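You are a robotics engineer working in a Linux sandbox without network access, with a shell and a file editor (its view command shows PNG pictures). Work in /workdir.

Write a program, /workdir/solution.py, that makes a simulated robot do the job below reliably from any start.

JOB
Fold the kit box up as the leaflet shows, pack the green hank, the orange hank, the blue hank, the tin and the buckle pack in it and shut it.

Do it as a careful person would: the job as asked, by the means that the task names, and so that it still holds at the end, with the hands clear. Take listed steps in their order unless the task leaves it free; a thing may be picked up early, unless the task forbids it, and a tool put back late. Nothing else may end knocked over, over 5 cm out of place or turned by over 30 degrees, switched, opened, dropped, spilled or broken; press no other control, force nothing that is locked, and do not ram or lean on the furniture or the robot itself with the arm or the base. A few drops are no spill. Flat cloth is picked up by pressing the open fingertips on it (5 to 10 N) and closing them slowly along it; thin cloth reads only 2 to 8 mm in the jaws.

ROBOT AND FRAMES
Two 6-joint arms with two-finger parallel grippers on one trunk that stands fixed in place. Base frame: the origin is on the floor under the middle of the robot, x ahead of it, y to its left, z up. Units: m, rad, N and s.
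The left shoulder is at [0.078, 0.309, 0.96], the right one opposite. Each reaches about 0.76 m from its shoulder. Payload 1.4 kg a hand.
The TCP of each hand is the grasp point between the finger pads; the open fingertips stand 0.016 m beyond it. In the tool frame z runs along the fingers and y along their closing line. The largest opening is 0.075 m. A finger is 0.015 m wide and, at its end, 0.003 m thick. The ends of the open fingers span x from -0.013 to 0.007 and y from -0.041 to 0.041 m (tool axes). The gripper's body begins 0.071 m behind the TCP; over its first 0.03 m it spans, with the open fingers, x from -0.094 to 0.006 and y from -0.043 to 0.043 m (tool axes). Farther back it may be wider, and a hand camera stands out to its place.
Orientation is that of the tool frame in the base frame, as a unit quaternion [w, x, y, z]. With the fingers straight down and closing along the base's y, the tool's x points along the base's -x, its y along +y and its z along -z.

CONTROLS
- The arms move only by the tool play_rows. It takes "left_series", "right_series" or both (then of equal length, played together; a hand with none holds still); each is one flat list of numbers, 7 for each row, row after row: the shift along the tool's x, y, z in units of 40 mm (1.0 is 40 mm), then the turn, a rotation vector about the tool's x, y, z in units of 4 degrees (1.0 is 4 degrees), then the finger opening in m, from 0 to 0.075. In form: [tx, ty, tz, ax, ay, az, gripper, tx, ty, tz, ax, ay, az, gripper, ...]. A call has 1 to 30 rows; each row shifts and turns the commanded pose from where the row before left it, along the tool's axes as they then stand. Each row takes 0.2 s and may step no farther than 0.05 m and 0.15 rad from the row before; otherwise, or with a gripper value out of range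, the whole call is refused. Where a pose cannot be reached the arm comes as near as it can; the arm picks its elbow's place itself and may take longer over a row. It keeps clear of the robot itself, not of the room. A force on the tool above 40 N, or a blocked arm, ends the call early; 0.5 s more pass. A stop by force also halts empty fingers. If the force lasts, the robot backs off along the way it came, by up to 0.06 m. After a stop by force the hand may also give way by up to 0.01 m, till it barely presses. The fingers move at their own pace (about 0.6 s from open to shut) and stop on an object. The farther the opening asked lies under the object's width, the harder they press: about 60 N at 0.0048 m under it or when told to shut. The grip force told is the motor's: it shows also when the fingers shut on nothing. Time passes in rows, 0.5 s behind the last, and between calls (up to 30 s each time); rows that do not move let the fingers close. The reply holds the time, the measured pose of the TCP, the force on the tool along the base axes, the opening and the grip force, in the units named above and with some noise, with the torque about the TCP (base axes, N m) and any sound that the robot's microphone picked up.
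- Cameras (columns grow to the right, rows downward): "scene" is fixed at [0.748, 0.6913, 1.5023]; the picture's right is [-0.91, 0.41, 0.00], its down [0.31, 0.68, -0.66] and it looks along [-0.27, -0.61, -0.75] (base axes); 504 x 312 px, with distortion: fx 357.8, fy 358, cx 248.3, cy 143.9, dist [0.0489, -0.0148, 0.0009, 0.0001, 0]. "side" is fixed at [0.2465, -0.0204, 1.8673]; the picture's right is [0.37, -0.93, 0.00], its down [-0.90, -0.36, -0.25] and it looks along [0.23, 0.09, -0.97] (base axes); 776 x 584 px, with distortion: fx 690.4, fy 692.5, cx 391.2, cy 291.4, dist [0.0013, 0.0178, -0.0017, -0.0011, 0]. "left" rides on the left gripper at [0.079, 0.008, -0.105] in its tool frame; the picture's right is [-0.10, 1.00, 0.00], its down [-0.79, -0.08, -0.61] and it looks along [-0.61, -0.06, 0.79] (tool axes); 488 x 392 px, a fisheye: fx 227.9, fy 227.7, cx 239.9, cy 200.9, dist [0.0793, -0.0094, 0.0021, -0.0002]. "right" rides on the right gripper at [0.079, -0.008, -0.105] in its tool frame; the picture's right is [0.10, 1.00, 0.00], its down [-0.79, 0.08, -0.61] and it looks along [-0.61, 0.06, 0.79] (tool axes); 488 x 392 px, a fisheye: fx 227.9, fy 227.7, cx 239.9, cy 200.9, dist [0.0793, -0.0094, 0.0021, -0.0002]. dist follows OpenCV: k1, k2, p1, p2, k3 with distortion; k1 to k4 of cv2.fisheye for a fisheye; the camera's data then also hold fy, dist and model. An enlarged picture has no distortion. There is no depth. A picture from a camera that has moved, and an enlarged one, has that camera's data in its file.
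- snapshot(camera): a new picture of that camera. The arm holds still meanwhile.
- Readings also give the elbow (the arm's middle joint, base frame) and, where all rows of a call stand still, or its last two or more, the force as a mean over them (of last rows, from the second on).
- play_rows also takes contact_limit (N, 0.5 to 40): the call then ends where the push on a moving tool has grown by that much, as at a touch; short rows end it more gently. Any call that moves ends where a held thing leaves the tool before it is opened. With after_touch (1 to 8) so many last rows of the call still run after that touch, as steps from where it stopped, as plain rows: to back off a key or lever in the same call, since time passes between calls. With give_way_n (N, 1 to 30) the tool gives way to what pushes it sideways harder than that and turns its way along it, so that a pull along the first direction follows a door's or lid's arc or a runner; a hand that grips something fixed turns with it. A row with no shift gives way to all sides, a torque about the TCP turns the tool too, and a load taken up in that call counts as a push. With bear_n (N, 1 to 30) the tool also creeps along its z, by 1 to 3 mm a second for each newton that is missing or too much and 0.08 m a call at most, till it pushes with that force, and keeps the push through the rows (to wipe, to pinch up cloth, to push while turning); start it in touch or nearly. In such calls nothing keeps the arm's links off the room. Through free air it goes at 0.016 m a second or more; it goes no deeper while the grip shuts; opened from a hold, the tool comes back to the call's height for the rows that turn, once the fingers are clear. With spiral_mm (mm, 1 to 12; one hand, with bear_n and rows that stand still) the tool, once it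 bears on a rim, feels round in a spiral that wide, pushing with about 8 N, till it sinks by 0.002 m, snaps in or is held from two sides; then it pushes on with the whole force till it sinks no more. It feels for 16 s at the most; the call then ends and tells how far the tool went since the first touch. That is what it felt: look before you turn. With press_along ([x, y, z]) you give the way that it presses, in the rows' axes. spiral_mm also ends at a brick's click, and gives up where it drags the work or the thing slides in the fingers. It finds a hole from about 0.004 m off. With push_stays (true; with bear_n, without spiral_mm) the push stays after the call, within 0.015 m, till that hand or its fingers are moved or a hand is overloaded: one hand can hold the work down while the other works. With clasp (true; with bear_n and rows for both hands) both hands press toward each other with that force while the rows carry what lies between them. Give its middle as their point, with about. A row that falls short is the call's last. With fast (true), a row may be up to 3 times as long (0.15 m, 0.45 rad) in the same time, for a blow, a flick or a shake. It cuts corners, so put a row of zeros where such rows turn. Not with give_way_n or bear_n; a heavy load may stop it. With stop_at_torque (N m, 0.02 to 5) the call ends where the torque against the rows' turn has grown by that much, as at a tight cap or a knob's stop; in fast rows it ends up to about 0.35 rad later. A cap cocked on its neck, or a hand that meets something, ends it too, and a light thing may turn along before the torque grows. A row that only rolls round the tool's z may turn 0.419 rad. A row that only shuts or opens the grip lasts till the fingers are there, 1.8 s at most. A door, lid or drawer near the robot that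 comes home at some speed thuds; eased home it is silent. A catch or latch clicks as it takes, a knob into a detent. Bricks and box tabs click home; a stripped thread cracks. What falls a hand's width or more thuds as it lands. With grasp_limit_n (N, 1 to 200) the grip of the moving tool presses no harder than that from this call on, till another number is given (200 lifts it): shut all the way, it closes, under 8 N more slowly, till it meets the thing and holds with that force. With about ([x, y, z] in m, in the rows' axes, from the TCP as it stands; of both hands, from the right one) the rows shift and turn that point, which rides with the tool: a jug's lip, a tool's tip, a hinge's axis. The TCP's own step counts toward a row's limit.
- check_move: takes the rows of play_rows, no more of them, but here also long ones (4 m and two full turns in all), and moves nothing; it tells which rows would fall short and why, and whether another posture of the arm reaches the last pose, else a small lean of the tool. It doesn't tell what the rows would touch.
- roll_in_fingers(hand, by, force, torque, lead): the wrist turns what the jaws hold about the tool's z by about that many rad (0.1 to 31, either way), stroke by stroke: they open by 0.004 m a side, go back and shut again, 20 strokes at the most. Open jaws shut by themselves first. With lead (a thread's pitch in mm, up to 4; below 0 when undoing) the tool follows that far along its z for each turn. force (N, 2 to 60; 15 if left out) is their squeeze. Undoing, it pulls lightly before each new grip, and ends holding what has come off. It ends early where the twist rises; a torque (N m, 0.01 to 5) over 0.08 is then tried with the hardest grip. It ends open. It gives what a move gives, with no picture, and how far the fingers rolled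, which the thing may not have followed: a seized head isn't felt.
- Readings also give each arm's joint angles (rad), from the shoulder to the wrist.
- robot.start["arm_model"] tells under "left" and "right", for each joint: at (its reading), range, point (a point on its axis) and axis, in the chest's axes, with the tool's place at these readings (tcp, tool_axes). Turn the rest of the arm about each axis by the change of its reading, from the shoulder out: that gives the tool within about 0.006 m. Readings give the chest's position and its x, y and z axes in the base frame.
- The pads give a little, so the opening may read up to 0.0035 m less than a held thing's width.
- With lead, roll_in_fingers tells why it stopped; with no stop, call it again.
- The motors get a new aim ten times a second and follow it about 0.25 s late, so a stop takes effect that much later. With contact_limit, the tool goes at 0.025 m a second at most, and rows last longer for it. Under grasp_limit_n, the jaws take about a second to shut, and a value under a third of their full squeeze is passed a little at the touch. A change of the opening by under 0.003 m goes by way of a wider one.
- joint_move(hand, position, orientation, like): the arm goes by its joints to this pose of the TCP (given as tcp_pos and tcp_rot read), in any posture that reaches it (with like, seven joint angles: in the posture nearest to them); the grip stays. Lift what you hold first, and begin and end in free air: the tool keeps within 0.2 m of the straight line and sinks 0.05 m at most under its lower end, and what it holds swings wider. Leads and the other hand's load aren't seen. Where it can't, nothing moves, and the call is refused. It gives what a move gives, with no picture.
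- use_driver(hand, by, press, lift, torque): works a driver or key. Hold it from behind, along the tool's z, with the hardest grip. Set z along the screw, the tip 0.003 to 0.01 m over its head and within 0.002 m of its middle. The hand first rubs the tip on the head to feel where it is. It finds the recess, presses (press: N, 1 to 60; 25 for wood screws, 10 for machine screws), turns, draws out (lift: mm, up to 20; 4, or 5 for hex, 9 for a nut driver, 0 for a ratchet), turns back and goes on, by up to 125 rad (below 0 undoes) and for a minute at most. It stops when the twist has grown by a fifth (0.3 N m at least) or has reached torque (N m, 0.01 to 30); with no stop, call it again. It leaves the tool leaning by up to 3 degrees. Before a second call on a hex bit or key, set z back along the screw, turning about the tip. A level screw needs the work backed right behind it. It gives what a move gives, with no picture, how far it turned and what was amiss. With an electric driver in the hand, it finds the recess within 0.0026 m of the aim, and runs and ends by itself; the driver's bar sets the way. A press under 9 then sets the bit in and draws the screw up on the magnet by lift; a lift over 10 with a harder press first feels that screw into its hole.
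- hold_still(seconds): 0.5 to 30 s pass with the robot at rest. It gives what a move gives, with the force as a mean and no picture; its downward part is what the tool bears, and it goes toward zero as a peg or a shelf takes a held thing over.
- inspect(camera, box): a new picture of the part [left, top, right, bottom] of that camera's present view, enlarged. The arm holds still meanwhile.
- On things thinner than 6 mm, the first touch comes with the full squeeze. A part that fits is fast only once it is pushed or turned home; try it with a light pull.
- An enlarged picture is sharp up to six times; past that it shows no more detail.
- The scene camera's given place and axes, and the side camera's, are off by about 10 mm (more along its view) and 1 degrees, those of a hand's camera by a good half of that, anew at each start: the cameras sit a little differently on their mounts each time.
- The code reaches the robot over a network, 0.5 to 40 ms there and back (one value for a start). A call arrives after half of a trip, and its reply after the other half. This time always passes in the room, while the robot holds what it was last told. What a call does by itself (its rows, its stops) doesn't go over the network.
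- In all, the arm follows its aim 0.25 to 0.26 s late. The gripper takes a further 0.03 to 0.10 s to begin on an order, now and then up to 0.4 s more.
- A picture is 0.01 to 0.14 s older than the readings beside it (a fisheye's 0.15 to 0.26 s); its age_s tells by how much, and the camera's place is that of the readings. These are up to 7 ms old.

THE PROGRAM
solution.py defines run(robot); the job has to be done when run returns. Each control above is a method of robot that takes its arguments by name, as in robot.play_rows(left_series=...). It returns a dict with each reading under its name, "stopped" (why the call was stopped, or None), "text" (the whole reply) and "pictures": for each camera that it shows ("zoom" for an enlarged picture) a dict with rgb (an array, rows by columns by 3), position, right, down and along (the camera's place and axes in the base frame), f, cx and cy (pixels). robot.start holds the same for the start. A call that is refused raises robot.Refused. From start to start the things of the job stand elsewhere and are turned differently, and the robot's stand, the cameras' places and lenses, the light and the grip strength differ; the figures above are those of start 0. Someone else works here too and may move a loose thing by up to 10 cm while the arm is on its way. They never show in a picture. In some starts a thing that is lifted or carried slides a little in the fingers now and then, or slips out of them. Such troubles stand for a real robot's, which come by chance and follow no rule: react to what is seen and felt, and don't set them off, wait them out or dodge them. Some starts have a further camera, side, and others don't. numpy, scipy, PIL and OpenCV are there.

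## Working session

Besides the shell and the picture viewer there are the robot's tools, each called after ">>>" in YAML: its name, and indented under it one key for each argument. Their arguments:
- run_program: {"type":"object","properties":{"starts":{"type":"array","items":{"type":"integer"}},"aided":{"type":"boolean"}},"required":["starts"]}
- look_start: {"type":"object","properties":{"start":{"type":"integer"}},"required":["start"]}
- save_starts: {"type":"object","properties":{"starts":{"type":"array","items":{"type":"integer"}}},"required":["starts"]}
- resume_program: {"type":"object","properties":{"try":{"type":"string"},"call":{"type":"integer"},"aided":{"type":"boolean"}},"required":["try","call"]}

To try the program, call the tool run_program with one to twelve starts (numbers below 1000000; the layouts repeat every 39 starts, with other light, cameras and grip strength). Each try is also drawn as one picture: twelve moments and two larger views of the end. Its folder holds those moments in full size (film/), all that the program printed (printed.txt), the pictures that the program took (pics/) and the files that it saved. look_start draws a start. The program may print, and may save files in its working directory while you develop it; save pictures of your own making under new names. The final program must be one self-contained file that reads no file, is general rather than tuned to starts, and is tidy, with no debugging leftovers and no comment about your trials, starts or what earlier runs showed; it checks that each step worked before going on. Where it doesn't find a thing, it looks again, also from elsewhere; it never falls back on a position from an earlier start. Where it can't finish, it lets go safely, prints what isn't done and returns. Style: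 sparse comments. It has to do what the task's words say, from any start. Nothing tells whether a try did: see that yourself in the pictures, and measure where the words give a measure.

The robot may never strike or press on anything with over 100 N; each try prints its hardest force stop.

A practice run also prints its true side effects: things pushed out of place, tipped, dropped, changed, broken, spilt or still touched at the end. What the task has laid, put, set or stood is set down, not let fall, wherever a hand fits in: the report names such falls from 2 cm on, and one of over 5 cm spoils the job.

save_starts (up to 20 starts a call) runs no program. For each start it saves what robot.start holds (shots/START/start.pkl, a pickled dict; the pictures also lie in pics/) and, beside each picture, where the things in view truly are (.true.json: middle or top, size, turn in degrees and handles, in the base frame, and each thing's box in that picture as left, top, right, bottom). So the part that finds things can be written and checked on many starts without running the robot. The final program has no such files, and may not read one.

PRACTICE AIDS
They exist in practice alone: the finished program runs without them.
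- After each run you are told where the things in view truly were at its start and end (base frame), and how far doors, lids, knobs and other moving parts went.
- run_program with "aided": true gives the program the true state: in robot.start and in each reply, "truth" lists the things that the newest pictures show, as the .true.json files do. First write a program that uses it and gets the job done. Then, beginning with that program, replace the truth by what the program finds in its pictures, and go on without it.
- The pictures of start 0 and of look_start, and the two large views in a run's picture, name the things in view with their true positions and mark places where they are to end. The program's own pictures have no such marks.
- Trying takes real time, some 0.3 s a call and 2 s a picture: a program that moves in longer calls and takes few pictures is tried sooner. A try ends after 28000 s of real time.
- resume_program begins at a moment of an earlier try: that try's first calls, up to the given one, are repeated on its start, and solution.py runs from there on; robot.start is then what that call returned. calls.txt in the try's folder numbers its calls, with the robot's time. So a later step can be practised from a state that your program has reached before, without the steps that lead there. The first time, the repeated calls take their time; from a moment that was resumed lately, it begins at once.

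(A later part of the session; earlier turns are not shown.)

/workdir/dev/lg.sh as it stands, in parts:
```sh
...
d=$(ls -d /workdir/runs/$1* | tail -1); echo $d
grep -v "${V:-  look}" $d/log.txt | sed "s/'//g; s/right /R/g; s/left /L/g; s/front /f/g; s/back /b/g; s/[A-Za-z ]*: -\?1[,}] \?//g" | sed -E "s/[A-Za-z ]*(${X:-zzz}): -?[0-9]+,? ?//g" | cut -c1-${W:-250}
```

>>> run_program:
  starts: [10,1,24,36]
  aided: true

```text
start 10: the program crashed; ended at 31 s after 30 calls; force stops 0; side effects: none; picture: runs/077_start10/film.png
truly, at the start (base frame, m): kit box middle [0.41, -0.068, 0.741], turned 4.0 degrees; green hank middle [0.61, -0.254, 0.75], turned 169.0 degrees; kit box inside top [0.41, -0.066, 0.743], turned 4.0 degrees; orange hank middle [0.394, -0.451, 0.75], turned 175.0 degrees; blue hank middle [0.473, 0.386, 0.75], turned 14.0 degrees; tin middle [0.353, -0.39, 0.749], turned 160.0 degrees; buckle pack middle [0.289, 0.377, 0.749], turned -29.0 degrees; cord end fuser plug middle [0.28, 0.553, 0.83], turned 180.0 degrees; kit box left front ear middle [0.29, -0.185, 0.741], turned to -0.0 degrees (shut 90.0, open 0.0); kit box inner wall middle [0.422, -0.235, 0.741], turned to -0.0 degrees (shut 90.0, open 0.0); kit box wall top middle [0.42, -0.206, 0.741], turned to -0.0 degrees (shut 90.0, open 0.0); top right parts cabinet drawer middle [0.495, 0.665, 0.904], slid to 0.0 (shut 0.0, open 0.125); kit box front wall middle [0.418, -0.176, 0.741], turned to -0.0 degrees (shut 90.0, open 0.0); middle right parts cabinet drawer middle [0.495, 0.665, 0.84], slid to 0.0 (shut 0.0, open 0.125); kit box left side middle [0.282, -0.078, 0.741], turned to 0.0 degrees (shut 90.0, open 0.0); cord end fuser cord middle [0.279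, 0.641, 0.76]
truly, at the end (base frame, m): kit box middle [0.426, -0.048, 0.741], turned 2.0 degrees; green hank middle [0.61, -0.254, 0.75], turned 169.0 degrees; kit box inside top [0.426, -0.047, 0.743], turned 2.0 degrees; orange hank middle [0.394, -0.451, 0.75], turned 175.0 degrees; blue hank middle [0.473, 0.386, 0.75], turned 14.0 degrees; tin middle [0.353, -0.39, 0.749], turned 160.0 degrees; buckle pack middle [0.289, 0.377, 0.749], turned -29.0 degrees; kit box front wall middle [0.431, -0.157, 0.742], turned to 0.0 degrees (shut 90.0, open 0.0); kit box lid middle [0.418, 0.163, 0.742], turned to -0.0 degrees (shut 90.0, open 0.0); kit box wall top middle [0.432, -0.186, 0.742], turned to 0.0 degrees (shut 90.0, open 0.0); kit box inner wall middle [0.433, -0.216, 0.742], turned to 0.0 degrees (shut 90.0, open 0.0); kit box lid flap middle [0.414, 0.261, 0.742], turned to 0.3 degrees (shut 90.0, open 0.0); kit box right lid wing middle [0.535, 0.171, 0.742], turned to 0.2 degrees (shut 90.0, open 0.0); kit box back wall middle [0.422, 0.06, 0.742], turned to 0.0 degrees (shut 90.0, open 0.0); kit box right front ear middle [0.559, -0.151, 0.742], turned to 0.2 degrees (shut 90.0, open 0.0); kit box left front ear middle [0.303, -0.161, 0.742], turned to 0.0 degrees (shut 90.0, open 0.0)
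truly, parts that move: kit box left front ear turns from 90 (shut) to 0 (open) degrees: -0 at the start, -0 to -0 on the way, 0 at the end; kit box inner wall turns from 90 (shut) to 0 (open) degrees: -0 at the start, -0 to -0 on the way, 0 at the end; kit box wall top turns from 90 (shut) to 0 (open) degrees: -0 at the start, -0 to -0 on the way, 0 at the end; top right parts cabinet drawer slides from 0 (shut) to 125 (open) mm: 0 at the start, 0 to 0 on the way, 0 at the end; kit box front wall turns from 90 (shut) to 0 (open) degrees: -0 at the start, -0 to 0.1 on the way, 0 at the end; middle right parts cabinet drawer slides from 0 (shut) to 125 (open) mm: 0 at the start, 0 to 0 on the way, 0 at the end; kit box left side turns from 90 (shut) to 0 (open) degrees: 0 at the start, 0 to 0.2 on the way, 0.2 at the end; kit box lid flap turns from 90 (shut) to 0 (open) degrees: 0 at the start, 0 to 0.3 on the way, 0.3 at the end
Traceback (most recent call last):
  File "solution.py", line 5, in run
    g.survey(); g.fold_tray()
                ~~~~~~~~~~~^^
  File "/workdir/src/g_job.py", line 230, in fold_tray
    self.trace("KEEP placed", None)
    ~~~~~~~~~~^^^^^^^^^^^^^^^^^^^^^
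  File "<string>", line 57, in trace
  File "<string>", line 30, in keep
_pickle.PicklingError: Can't pickle <class '<run_path>.Place'>: import of module '<run_path>' failed

start 1: the program crashed; ended at 80 s after 72 calls; force stops 0; side effects: none; picture: runs/077_start1/film.png
truly, at the start (base frame, m): kit box middle [0.514, 0.044, 0.741], turned 19.0 degrees; green hank middle [0.577, -0.301, 0.75], turned -21.0 degrees; kit box inside top [0.514, 0.045, 0.743], turned 19.0 degrees; orange hank middle [0.432, -0.267, 0.75], turned 51.0 degrees; blue hank middle [0.351, 0.372, 0.75], turned -178.0 degrees; tin middle [0.638, -0.233, 0.749], turned -93.0 degrees; buckle pack middle [0.565, 0.406, 0.749], turned -170.0 degrees; kit box left lid wing middle [0.332, 0.207, 0.741], turned to 0.0 degrees (shut 90.0, open 0.0); kit box left back ear middle [0.358, 0.103, 0.741], turned to 0.0 degrees (shut 90.0, open 0.0); kit box left front ear middle [0.429, -0.1, 0.741], turned to -0.0 degrees (shut 90.0, open 0.0); kit box left side middle [0.393, 0.001, 0.741], turned to 0.0 degrees (shut 90.0, open 0.0); kit box lid middle [0.444, 0.243, 0.741], turned to 0.0 degrees (shut 90.0, open 0.0); kit box back wall middle [0.478, 0.146, 0.741], turned to -0.0 degrees (shut 90.0, open 0.0); kit box lid flap middle [0.411, 0.336, 0.741], turned to 0.0 degrees (shut 90.0, open 0.0); kit box front wall middle [0.55, -0.058, 0.741], turned to -0.0 degrees (shut 90.0, open 0.0); kit box wall top middle [0.56, -0.087, 0.741], turned to -0.0 degrees (shut 90.0, open 0.0)
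truly, at the end (base frame, m): kit box middle [0.424, -0.006, 0.742], turned 5.0 degrees; green hank middle [0.577, -0.301, 0.75], turned -21.0 degrees; kit box inside top [0.424, -0.004, 0.743], turned 5.0 degrees; orange hank middle [0.432, -0.267, 0.75], turned 51.0 degrees; blue hank middle [0.351, 0.372, 0.75], turned -178.0 degrees; tin middle [0.638, -0.233, 0.749], turned -93.0 degrees; buckle pack middle [0.565, 0.406, 0.749], turned -170.0 degrees; kit box front wall middle [0.433, -0.113, 0.742], turned to 0.0 degrees (shut 90.0, open 0.0); kit box lid middle [0.405, 0.205, 0.741], turned to 0.0 degrees (shut 90.0, open 0.0); kit box wall top middle [0.436, -0.143, 0.742], turned to 0.0 degrees (shut 90.0, open 0.0); kit box inner wall middle [0.439, -0.172, 0.742], turned to -0.0 degrees (shut 90.0, open 0.0); kit box lid flap middle [0.396, 0.303, 0.742], turned to 0.5 degrees (shut 90.0, open 0.0); kit box right lid wing middle [0.522, 0.219, 0.742], turned to 0.4 degrees (shut 90.0, open 0.0); kit box left front ear middle [0.306, -0.124, 0.742], turned to 0.0 degrees (shut 90.0, open 0.0); kit box back wall middle [0.414, 0.102, 0.742], turned to -0.0 degrees (shut 90.0, open 0.0); kit box right front ear middle [0.561, -0.101, 0.742], turned to 0.2 degrees (shut 90.0, open 0.0)
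truly, parts that move: kit box left lid wing turns from 90 (shut) to 0 (open) degrees: 0 at the start, 0 to 0.6 on the way, 0.6 at the end; kit box left back ear turns from 90 (shut) to 0 (open) degrees: 0 at the start, 0 to 0.4 on the way, 0.4 at the end; kit box left front ear turns from 90 (shut) to 0 (open) degrees: -0 at the start, -0 to -0 on the way, 0 at the end; kit box left side turns from 90 (shut) to 0 (open) degrees: 0 at the start, 0 to 0.4 on the way, 0.4 at the end; kit box lid turns from 90 (shut) to 0 (open) degrees: 0 at the start, 0 to 0 on the way, 0 at the end; kit box back wall turns from 90 (shut) to 0 (open) degrees: -0 at the start, -0 to -0 on the way, -0 at the end; kit box lid flap turns from 90 (shut) to 0 (open) degrees: 0 at the start, 0 to 0.5 on the way, 0.5 at the end; kit box front wall turns from 90 (shut) to 0 (open) degrees: -0 at the start, -0 to 0.2 on the way, 0 at the end
Traceback (most recent call last):
  File "solution.py", line 5, in run
    g.survey(); g.fold_tray()
                ~~~~~~~~~~~^^
  File "/workdir/src/g_job.py", line 230, in fold_tray
    self.trace("KEEP placed", None)
    ~~~~~~~~~~^^^^^^^^^^^^^^^^^^^^^
  File "<string>", line 57, in trace
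  File "<string>", line 30, in keep
_pickle.PicklingError: Can't pickle <class '<run_path>.Place'>: import of module '<run_path>' failed

start 24: the program ran to its end; ended at 55 s after 48 calls; force stops 0; side effects: none; picture: runs/077_start24/film.png
truly, at the start (base frame, m): kit box middle [0.303, -0.057, 0.741], turned -21.0 degrees; green hank middle [0.255, -0.397, 0.75], turned -1.0 degrees; kit box inside top [0.304, -0.055, 0.743], turned -21.0 degrees; orange hank middle [0.346, -0.339, 0.75], turned 85.0 degrees; blue hank middle [0.271, 0.329, 0.75], turned -105.0 degrees; tin middle [0.428, -0.459, 0.749], turned -76.0 degrees; buckle pack middle [0.53, 0.323, 0.749], turned 40.0 degrees; kit box left back ear middle [0.223, 0.09, 0.741], turned to 0.0 degrees (shut 90.0, open 0.0); kit box back wall middle [0.343, 0.044, 0.741], turned to -0.0 degrees (shut 90.0, open 0.0); kit box left side middle [0.184, -0.01, 0.741], turned to 0.0 degrees (shut 90.0, open 0.0); kit box inner wall middle [0.242, -0.213, 0.741], turned to -0.0 degrees (shut 90.0, open 0.0); kit box wall top middle [0.253, -0.185, 0.741], turned to -0.0 degrees (shut 90.0, open 0.0); kit box right front ear middle [0.383, -0.204, 0.741], turned to -0.0 degrees (shut 90.0, open 0.0); kit box front wall middle [0.264, -0.157, 0.741], turned to -0.0 degrees (shut 90.0, open 0.0); kit box left lid wing middle [0.272, 0.186, 0.741], turned to 0.0 degrees (shut 90.0, open 0.0); kit box lid middle [0.381, 0.14, 0.741], turned to 0.0 degrees (shut 90.0, open 0.0)
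truly, at the end (base frame, m): kit box middle [0.357, -0.052, 0.741], turned -10.0 degrees; green hank middle [0.255, -0.397, 0.75], turned -1.0 degrees; kit box inside top [0.357, -0.05, 0.743], turned -10.0 degrees; orange hank middle [0.346, -0.339, 0.75], turned 85.0 degrees; blue hank middle [0.271, 0.329, 0.75], turned -105.0 degrees; tin middle [0.428, -0.459, 0.749], turned -76.0 degrees; buckle pack middle [0.53, 0.323, 0.749], turned 40.0 degrees; kit box wall top middle [0.333, -0.188, 0.742], turned to -0.0 degrees (shut 90.0, open 0.0); kit box lid middle [0.393, 0.156, 0.742], turned to -0.0 degrees (shut 90.0, open 0.0); kit box front wall middle [0.338, -0.159, 0.742], turned to 0.2 degrees (shut 90.0, open 0.0); kit box inner wall middle [0.328, -0.217, 0.742], turned to 0.0 degrees (shut 90.0, open 0.0); kit box lid flap middle [0.41, 0.253, 0.742], turned to 0.3 degrees (shut 90.0, open 0.0); kit box right front ear middle [0.464, -0.18, 0.742], turned to 0.4 degrees (shut 90.0, open 0.0); kit box left lid wing middle [0.278, 0.18, 0.742], turned to 0.3 degrees (shut 90.0, open 0.0); kit box back wall middle [0.376, 0.055, 0.741], turned to 0.0 degrees (shut 90.0, open 0.0); kit box right lid wing middle [0.51, 0.139, 0.742], turned to 0.3 degrees (shut 90.0, open 0.0)
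truly, parts that move: kit box left back ear turns from 90 (shut) to 0 (open) degrees: 0 at the start, 0 to 0 on the way, 0 at the end; kit box back wall turns from 90 (shut) to 0 (open) degrees: -0 at the start, -0 to -0 on the way, 0 at the end; kit box left side turns from 90 (shut) to 0 (open) degrees: 0 at the start, 0 to 0.2 on the way, 0.2 at the end; kit box inner wall turns from 90 (shut) to 0 (open) degrees: -0 at the start, -0 to -0 on the way, 0 at the end; kit box wall top turns from 90 (shut) to 0 (open) degrees: -0 at the start, -0 to -0 on the way, -0 at the end; kit box right front ear turns from 90 (shut) to 0 (open) degrees: -0 at the start, -0 to 0.4 on the way, 0.4 at the end; kit box front wall turns from 90 (shut) to 0 (open) degrees: -0 at the start, -0 to 0.2 on the way, 0.2 at the end; kit box left lid wing turns from 90 (shut) to 0 (open) degrees: 0 at the start, 0 to 0.3 on the way, 0.3 at the end

start 36: the program ran to its end; ended at 76 s after 67 calls; force stops 1, the hardest at 40 N; side effects: none; picture: runs/077_start36/film.png
truly, at the start (base frame, m): kit box middle [0.485, 0.112, 0.741], turned 144.0 degrees; green hank middle [0.313, -0.373, 0.75], turned 164.0 degrees; kit box inside top [0.484, 0.111, 0.743], turned 144.0 degrees; orange hank middle [0.327, -0.281, 0.75], turned -55.0 degrees; blue hank middle [0.352, 0.331, 0.75], turned -174.0 degrees; tin middle [0.512, -0.319, 0.749], turned 2.0 degrees; buckle pack middle [0.499, 0.42, 0.749], turned -85.0 degrees; kit box lid flap middle [0.302, -0.138, 0.741], turned to 0.0 degrees (shut 90.0, open 0.0); kit box right back ear middle [0.318, 0.101, 0.741], turned to 0.0 degrees (shut 90.0, open 0.0); kit box right side middle [0.381, 0.188, 0.741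], turned to 0.0 degrees (shut 90.0, open 0.0); kit box lid middle [0.36, -0.058, 0.741], turned to 0.0 degrees (shut 90.0, open 0.0); kit box right lid wing middle [0.263, 0.008, 0.741], turned to 0.0 degrees (shut 90.0, open 0.0); kit box left lid wing middle [0.453, -0.13, 0.741], turned to 0.0 degrees (shut 90.0, open 0.0); kit box right front ear middle [0.445, 0.275, 0.741], turned to -0.0 degrees (shut 90.0, open 0.0); kit box back wall middle [0.421, 0.025, 0.741], turned to -0.0 degrees (shut 90.0, open 0.0); kit box left back ear middle [0.524, -0.05, 0.741], turned to 0.0 degrees (shut 90.0, open 0.0)
truly, at the end (base frame, m): kit box middle [0.431, 0.063, 0.742], turned 179.0 degrees; green hank middle [0.313, -0.373, 0.75], turned 164.0 degrees; kit box inside top [0.431, 0.061, 0.743], turned 179.0 degrees; orange hank middle [0.328, -0.289, 0.75], turned -51.0 degrees; blue hank middle [0.352, 0.331, 0.75], turned -174.0 degrees; tin middle [0.512, -0.319, 0.749], turned 2.0 degrees; buckle pack middle [0.499, 0.42, 0.749], turned -85.0 degrees; kit box front wall middle [0.432, 0.171, 0.742], turned to 0.2 degrees (shut 90.0, open 0.0); kit box lid middle [0.428, -0.148, 0.741], turned to 0.0 degrees (shut 90.0, open 0.0); kit box wall top middle [0.432, 0.201, 0.742], turned to 0.0 degrees (shut 90.0, open 0.0); kit box inner wall middle [0.433, 0.231, 0.742], turned to 0.0 degrees (shut 90.0, open 0.0); kit box right lid wing middle [0.31, -0.15, 0.742], turned to 0.6 degrees (shut 90.0, open 0.0); kit box lid flap middle [0.427, -0.247, 0.742], turned to 0.5 degrees (shut 90.0, open 0.0); kit box right front ear middle [0.304, 0.172, 0.742], turned to 0.3 degrees (shut 90.0, open 0.0); kit box back wall middle [0.429, -0.045, 0.742], turned to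 -0.0 degrees (shut 90.0, open 0.0); kit box right side middle [0.302, 0.065, 0.742], turned to 0.3 degrees (shut 90.0, open 0.0)
truly, parts that move: kit box lid flap turns from 90 (shut) to 0 (open) degrees: 0 at the start, 0 to 0.5 on the way, 0.5 at the end; kit box right back ear turns from 90 (shut) to 0 (open) degrees: 0 at the start, 0 to 0.3 on the way, 0.3 at the end; kit box right side turns from 90 (shut) to 0 (open) degrees: 0 at the start, 0 to 0.3 on the way, 0.3 at the end; kit box lid turns from 90 (shut) to 0 (open) degrees: 0 at the start, 0 to 0 on the way, 0 at the end; kit box right lid wing turns from 90 (shut) to 0 (open) degrees: 0 at the start, 0 to 0.6 on the way, 0.6 at the end; kit box left lid wing turns from 90 (shut) to 0 (open) degrees: 0 at the start, 0 to 0.6 on the way, 0.6 at the end; kit box right front ear turns from 90 (shut) to 0 (open) degrees: -0 at the start, -0 to 0.3 on the way, 0.3 at the end; kit box back wall turns from 90 (shut) to 0 (open) degrees: -0 at the start, -0 to -0 on the way, -0 at the end
```

```bash
cd /workdir; for s in 10 1 24 36; do echo == $s; cut -c1-330 runs/077_start$s/log.txt | sed "s/np.float64//g; s/array//g"; done
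```

```text
== 10
  look 1 right 0.99 {} [398.628 -61.806   5.424]
table [ 0.184 -0.525  0.9    0.477] leaflet Place(score=np.float32(0.8007892), xy=([0.636, 0.048]), yaw=np.int64(6)) home [ 0.41 -0.04  0.  ] {'green hank': Place(score=np.float32(0.8328872), xy=([ 0.608, -0.245]), yaw=np.int64(171)), 'orange hank': Place(score=np.float32(0.9942985), xy=([ 0.39 , -0.449]), yaw=np.
  look 2 right 0.99 {} [398.091 -61.59    5.35 ]
  look 3 left 0.97 {} [396.695 -61.07    5.603]
18 dragged L tip 34 238 0 | miss 3 -4 3 | F -3 1 11 | w 0.3 g 41 R tip 19 9 1 | miss -5 -4 2 | F -2 -2 11 | w 0.0 g 37 {} [(0.426, -0.048, 2.0, 0)]
  look 4 left 0.99 {} [414.123 -38.997   3.763]
  look 5 right 0.97 {} [413.804 -40.151   3.65 ]
  look 6 left 0.96 {} [413.541 -40.208   3.631]
  look 7 right 1.00 {} [412.977 -40.395   3.491]
  look 8 left 0.92 {} [413.161 -39.862   3.51 ]
  look 9 right 1.01 {} [413.265 -40.141   3.511]
  look 10 left 0.96 {} [413.152 -40.086   3.529]
  look 11 right 1.00 {} [413.148 -40.038   3.538]
  look 12 left 0.92 {} [413.102 -39.703   3.568]
  look 13 right 0.99 {} [413.057 -39.972   3.556]
30 KEEP placed L tip 18 226 84 | miss -1 -0 1 | F -5 2 0 | w 74.7 g 0 R tip -3 -87 84 | miss 1 -0 1 | F -6 -2 -0 | w 75.2 g 0 {} [(0.426, -0.048, 2.0, 0)]
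== 1
  look 1 right 0.97 {} [513.405  50.877  20.295]
table [ 0.295 -0.429  0.9    0.576] leaflet Place(score=np.float32(0.74787295), xy=([0.747, 0.189]), yaw=np.int64(-6)) home [0.41  0.    0.052] {'green hank': Place(score=np.float32(0.85378164), xy=([ 0.585, -0.295]), yaw=np.int64(162)), 'orange hank': Place(score=np.float32(0.9453727), xy=([ 0.435, -0.263]), yaw=
  look 2 right 0.98 {} [513.344  50.669  20.29 ]
  look 3 left 0.93 {} [513.051  51.359  20.366]
20 dragged L tip -64 195 3 | miss 13 -2 -0 | F -0 1 12 | w 0.2 g 45 R tip -114 -25 6 | miss -5 -2 -3 | F 3 0 10 | w 0.0 g 44 {} [(0.456, 0.008, 16.0, 0)]
  look 4 left 0.92 {} [452.164  12.248  16.764]
TROUBLE lay the blank straight the box has moved
  look 5 right 0.90 {'left back ear': 1} [453.932  14.979  17.001]
  look 6 right 0.94 {'left back ear': 1} [453.481  14.541  16.963]
  look 7 left 0.96 {'left back ear': 2} [453.623  14.541  16.978]
34 dragged L tip 5 206 2 | miss 0 1 1 | F -3 2 13 | w 0.0 g 45 R tip -45 -22 2 | miss -5 6 1 | F 2 -1 12 | w 0.0 g 46 {} [(0.446, -0.001, 12.0, 0)]
  look 8 left 0.96 {'left back ear': 2} [442.107   3.143  12.6  ]
TROUBLE lay the blank straight the box has moved
  look 9 right 0.90 {'left back ear': 2, 'left wing': 1} [443.651   4.583  12.846]
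  look 10 right 0.95 {'left back ear': 2, 'left wing': 1} [443.762   4.796  12.857]
  look 11 left 0.92 {'left back ear': 1, 'right wing': 1} [443.848   5.099  12.868]
49 dragged L tip 5 213 2 | miss -2 2 1 | F 2 -2 13 | w 0.0 g 46 R tip -29 -13 2 | miss -8 1 1 | F 5 -0 10 | w 0.2 g 41 {} [(0.44, -0.003, 10.0, 0)]
  look 12 left 0.91 {'left back ear': 2, 'left wing': 1, 'right wing': 1} [435.853   1.602  10.273]
  look 13 right 0.95 {'left back ear': 1, 'left wing': 1, 'right wing': 1} [437.803   1.615  10.407]
  look 14 right 0.96 {'left back ear': 1, 'left wing': 1, 'right wing': 1} [438.059   1.363  10.381]
  look 15 left 0.92 {'left back ear': 1, 'left wing': 1, 'right wing': 1} [437.803   1.403  10.399]
58 dragged L tip -4 221 2 | miss 4 -4 1 | F -0 1 13 | w 0.0 g 46 R tip -26 -8 2 | miss -3 -3 1 | F 2 1 10 | w 0.2 g 41 {} [(0.429, 0.0, 8.0, 0)]
  look 16 left 0.91 {'left back ear': 1, 'left wing': 1, 'right wing': 1} [425.726   6.17    8.402]
  look 17 right 0.95 {'left back ear': 1, 'left wing': 1, 'right wing': 1} [425.923   5.908   8.422]
  look 18 right 0.94 {'left back ear': 1, 'left wing': 1, 'right wing': 1} [426.501   5.238   8.387]
  look 19 left 0.91 {'left back ear': 1, 'left wing': 1, 'right wing': 1} [426.606   5.332   8.413]
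67 dragged L tip 1 208 1 | miss 2 3 2 | F -2 1 14 | w 0.0 g 46 R tip -14 -20 2 | miss -5 2 1 | F 5 0 11 | w 0.2 g 41 {} [(0.424, -0.006, 5.0, 0)]
  look 20 left 0.91 {'left back ear': 1, 'left wing': 1, 'right wing': 1} [420.044  -1.606   5.81 ]
  look 21 right 0.95 {'left back ear': 1, 'left wing': 2, 'right wing': 1} [420.917  -1.049   5.942]
  look 22 left 0.97 {'left back ear': 1, 'left wing': 1, 'right wing': 1} [420.865  -1.023   5.936]
  look 23 right 1.00 {'left back ear': 1, 'left wing': 1, 'right wing': 1} [421.063  -1.193   5.929]
  look 24 left 0.83 {'left back ear': 1, 'left wing': 1, 'right wing': 1} [420.85   -0.386   5.983]
  look 25 right 0.84 {'left back ear': 1, 'left wing': 1, 'right wing': 1} [420.828  -0.688   5.964]
  look 26 left 0.96 {'left back ear': 1, 'left wing': 1, 'right wing': 1} [420.808  -0.627   5.974]
  look 27 right 1.00 {'left back ear': 1, 'left wing': 1, 'right wing': 1} [420.845  -0.564   5.997]
  look 28 left 0.83 {'left back ear': 1, 'right wing': 1} [420.727  -0.201   6.023]
  look 29 right 0.84 {'left back ear': 1, 'right wing': 1} [420.795  -0.344   6.027]
80 KEEP placed L tip 17 226 83 | miss 1 -0 1 | F -4 1 0 | w 75.1 g 0 R tip -13 -86 84 | miss -1 -0 1 | F -5 -2 0 | w 75.0 g 0 {} [(0.424, -0.006, 5.0, 0)]
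== 24
  look 1 right 0.98 {} [310.676 -58.163 337.947]
table [ 0.169 -0.54   0.9    0.462] leaflet Place(score=np.float32(0.72163856), xy=([ 0.615, -0.033]), yaw=np.int64(12)) home [ 0.4   -0.06   6.283] {'green hank': Place(score=np.float32(0.963311), xy=([ 0.257, -0.4  ]), yaw=np.int64(-3)), 'orange hank': Place(score=np.float32(0.88142043), xy=([ 0.349, -0.344]), y
  look 2 right 0.97 {} [308.957 -58.88  337.745]
  look 3 left 0.98 {} [310.09  -59.474 337.542]
19 dragged L tip 9 240 3 | miss -8 -7 -0 | F -2 -0 13 | w 0.0 g 37 R tip 81 20 3 | miss 8 -0 0 | F -3 -1 13 | w 0.0 g 42 {} [(0.342, -0.048, -15.0, 0)]
  look 4 left 0.99 {} [350.474 -49.093 343.721]
TROUBLE lay the blank straight the box has moved
  look 5 right 0.96 {} [348.519 -51.922 343.607]
  look 6 right 0.99 {} [348.702 -51.928 343.613]
  look 7 left 0.85 {} [348.966 -51.927 343.587]
34 dragged L tip -6 213 3 | miss -4 -0 0 | F 3 -0 10 | w 0.0 g 37 R tip 50 -10 2 | miss 6 2 1 | F -1 0 12 | w 0.0 g 36 {} [(0.349, -0.049, -12.0, 0)]
  look 8 left 0.89 {} [356.52  -53.134 346.468]
TROUBLE lay the blank straight the box has moved
  look 9 right 0.96 {} [355.94  -53.741 346.416]
  look 10 right 0.99 {} [355.973 -53.695 346.414]
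  look 11 left 0.99 {'left wing': 1} [356.265 -53.366 346.455]
48 dragged L tip -6 213 2 | miss 0 -1 1 | F 3 0 10 | w 0.2 g 37 R tip 39 -14 2 | miss 9 4 1 | F -4 -1 12 | w 0.1 g 39 {} [(0.357, -0.052, -10.0, 0)]
  look 12 left 0.92 {'left wing': 1} [364.693 -56.658 349.035]
TROUBLE lay the blank straight the box has moved
  look 13 right 0.96 {} [363.584 -56.369 348.94 ]
FAILED could not lay the blank straight
== 36
  look 1 right 0.98 {} [497.788 123.322 145.369]
table [ 0.256 -0.471  0.9    0.534] leaflet Place(score=np.float32(0.60466427), xy=([0.744, 0.018]), yaw=np.int64(-4)) home [0.43  0.08  3.246] {'green hank': Place(score=np.float32(0.8903695), xy=([ 0.34 , -0.367]), yaw=np.int64(165)), 'orange hank': Place(score=np.float32(0.8313941), xy=([ 0.35 , -0.273]), yaw=n
  look 2 left 0.98 {} [493.86  125.894 145.616]
  look 3 right 0.93 {} [496.561 129.472 146.048]
WHY ['stops so far: 1, the hardest at 40 N', 'stopped in row 11 (right hand): the force on the tool passed its limit at 40 N (the readings are from after the stop); the commanded pose is now the measured one']
TROUBLE lay the blank straight stopped in row 11 (right hand): the force on the tool passed its limit at 40 N (the readings are from after the stop); the commanded pose is now the measured one
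  look 4 right 0.95 {} [471.751 100.368 161.78 ]
  look 5 left 0.99 {} [470.676 100.816 161.867]
  look 6 right 0.92 {} [471.285 101.155 161.902]
38 dragged L tip 32 22 2 | miss 7 -3 1 | F -2 -1 9 | w 0.1 g 43 R tip -52 232 4 | miss -3 -2 -1 | F 5 2 14 | w 0.1 g 45 stops so far: 1, the hardest at 40 N {} [(0.443, 0.067, 170.0, 0)]
  look 7 left 0.98 {} [455.916  85.515 172.665]
TROUBLE lay the blank straight the box has moved
  look 8 right 0.93 {'right wing': 1} [455.536  84.523 172.443]
  look 9 left 0.89 {'right wing': 1} [454.885  84.426 172.499]
  look 10 right 0.94 {} [455.444  84.7   172.565]
52 dragged L tip 25 -9 2 | miss 3 2 1 | F -2 -2 10 | w 0.0 g 39 R tip -22 221 3 | miss -3 -4 -0 | F 6 1 13 | w 0.0 g 44 stops so far: 1, the hardest at 40 N {} [(0.438, 0.065, 174.0, 0)]
  look 11 left 0.91 {} [449.233  82.621 176.706]
  look 12 right 0.96 {} [450.335  82.08  176.653]
  look 13 left 0.97 {} [450.203  82.056 176.629]
  look 14 right 0.93 {'right wing': 1} [450.055  82.317 176.637]
61 dragged L tip 66 -3 3 | miss 5 -0 0 | F -3 0 10 | w 0.0 g 39 R tip -14 217 4 | miss -1 -2 -1 | F 4 1 14 | w 0.0 g 45 stops so far: 1, the hardest at 40 N {} [(0.433, 0.063, 177.0, 0)]
  look 15 left 0.98 {'right wing': 1} [446.149  81.498 179.74 ]
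  look 16 right 0.96 {'right wing': 1} [446.577  80.862 179.668]
  look 17 left 0.94 {'right wing': 1} [446.605  81.162 179.707]
  look 18 right 0.93 {'right wing': 1} [446.5    81.105 179.698]
69 dragged L tip 66 -7 2 | miss 2 -1 1 | F -2 -1 10 | w 0.0 g 40 R tip -10 215 3 | miss 3 0 -0 | F 1 0 13 | w 0.0 g 44 stops so far: 1, the hardest at 40 N {} [(0.431, 0.063, 179.0, 0)]
  look 19 left 0.96 {'right wing': 1} [442.838  79.885 181.883]
  look 20 right 0.96 {'right wing': 1} [443.847  79.711 181.877]
  look 21 left 1.00 {'right wing': 1} [443.417  80.243 181.982]
  look 22 right 0.96 {'right wing': 1} [444.002  80.77  182.08 ]
  look 23 left 0.79 {'right wing': 1} [444.027  81.151 182.057]
  look 24 right 0.93 {'right wing': 1} [444.191  81.059 181.988]
FAILED could not lay the blank straight
```

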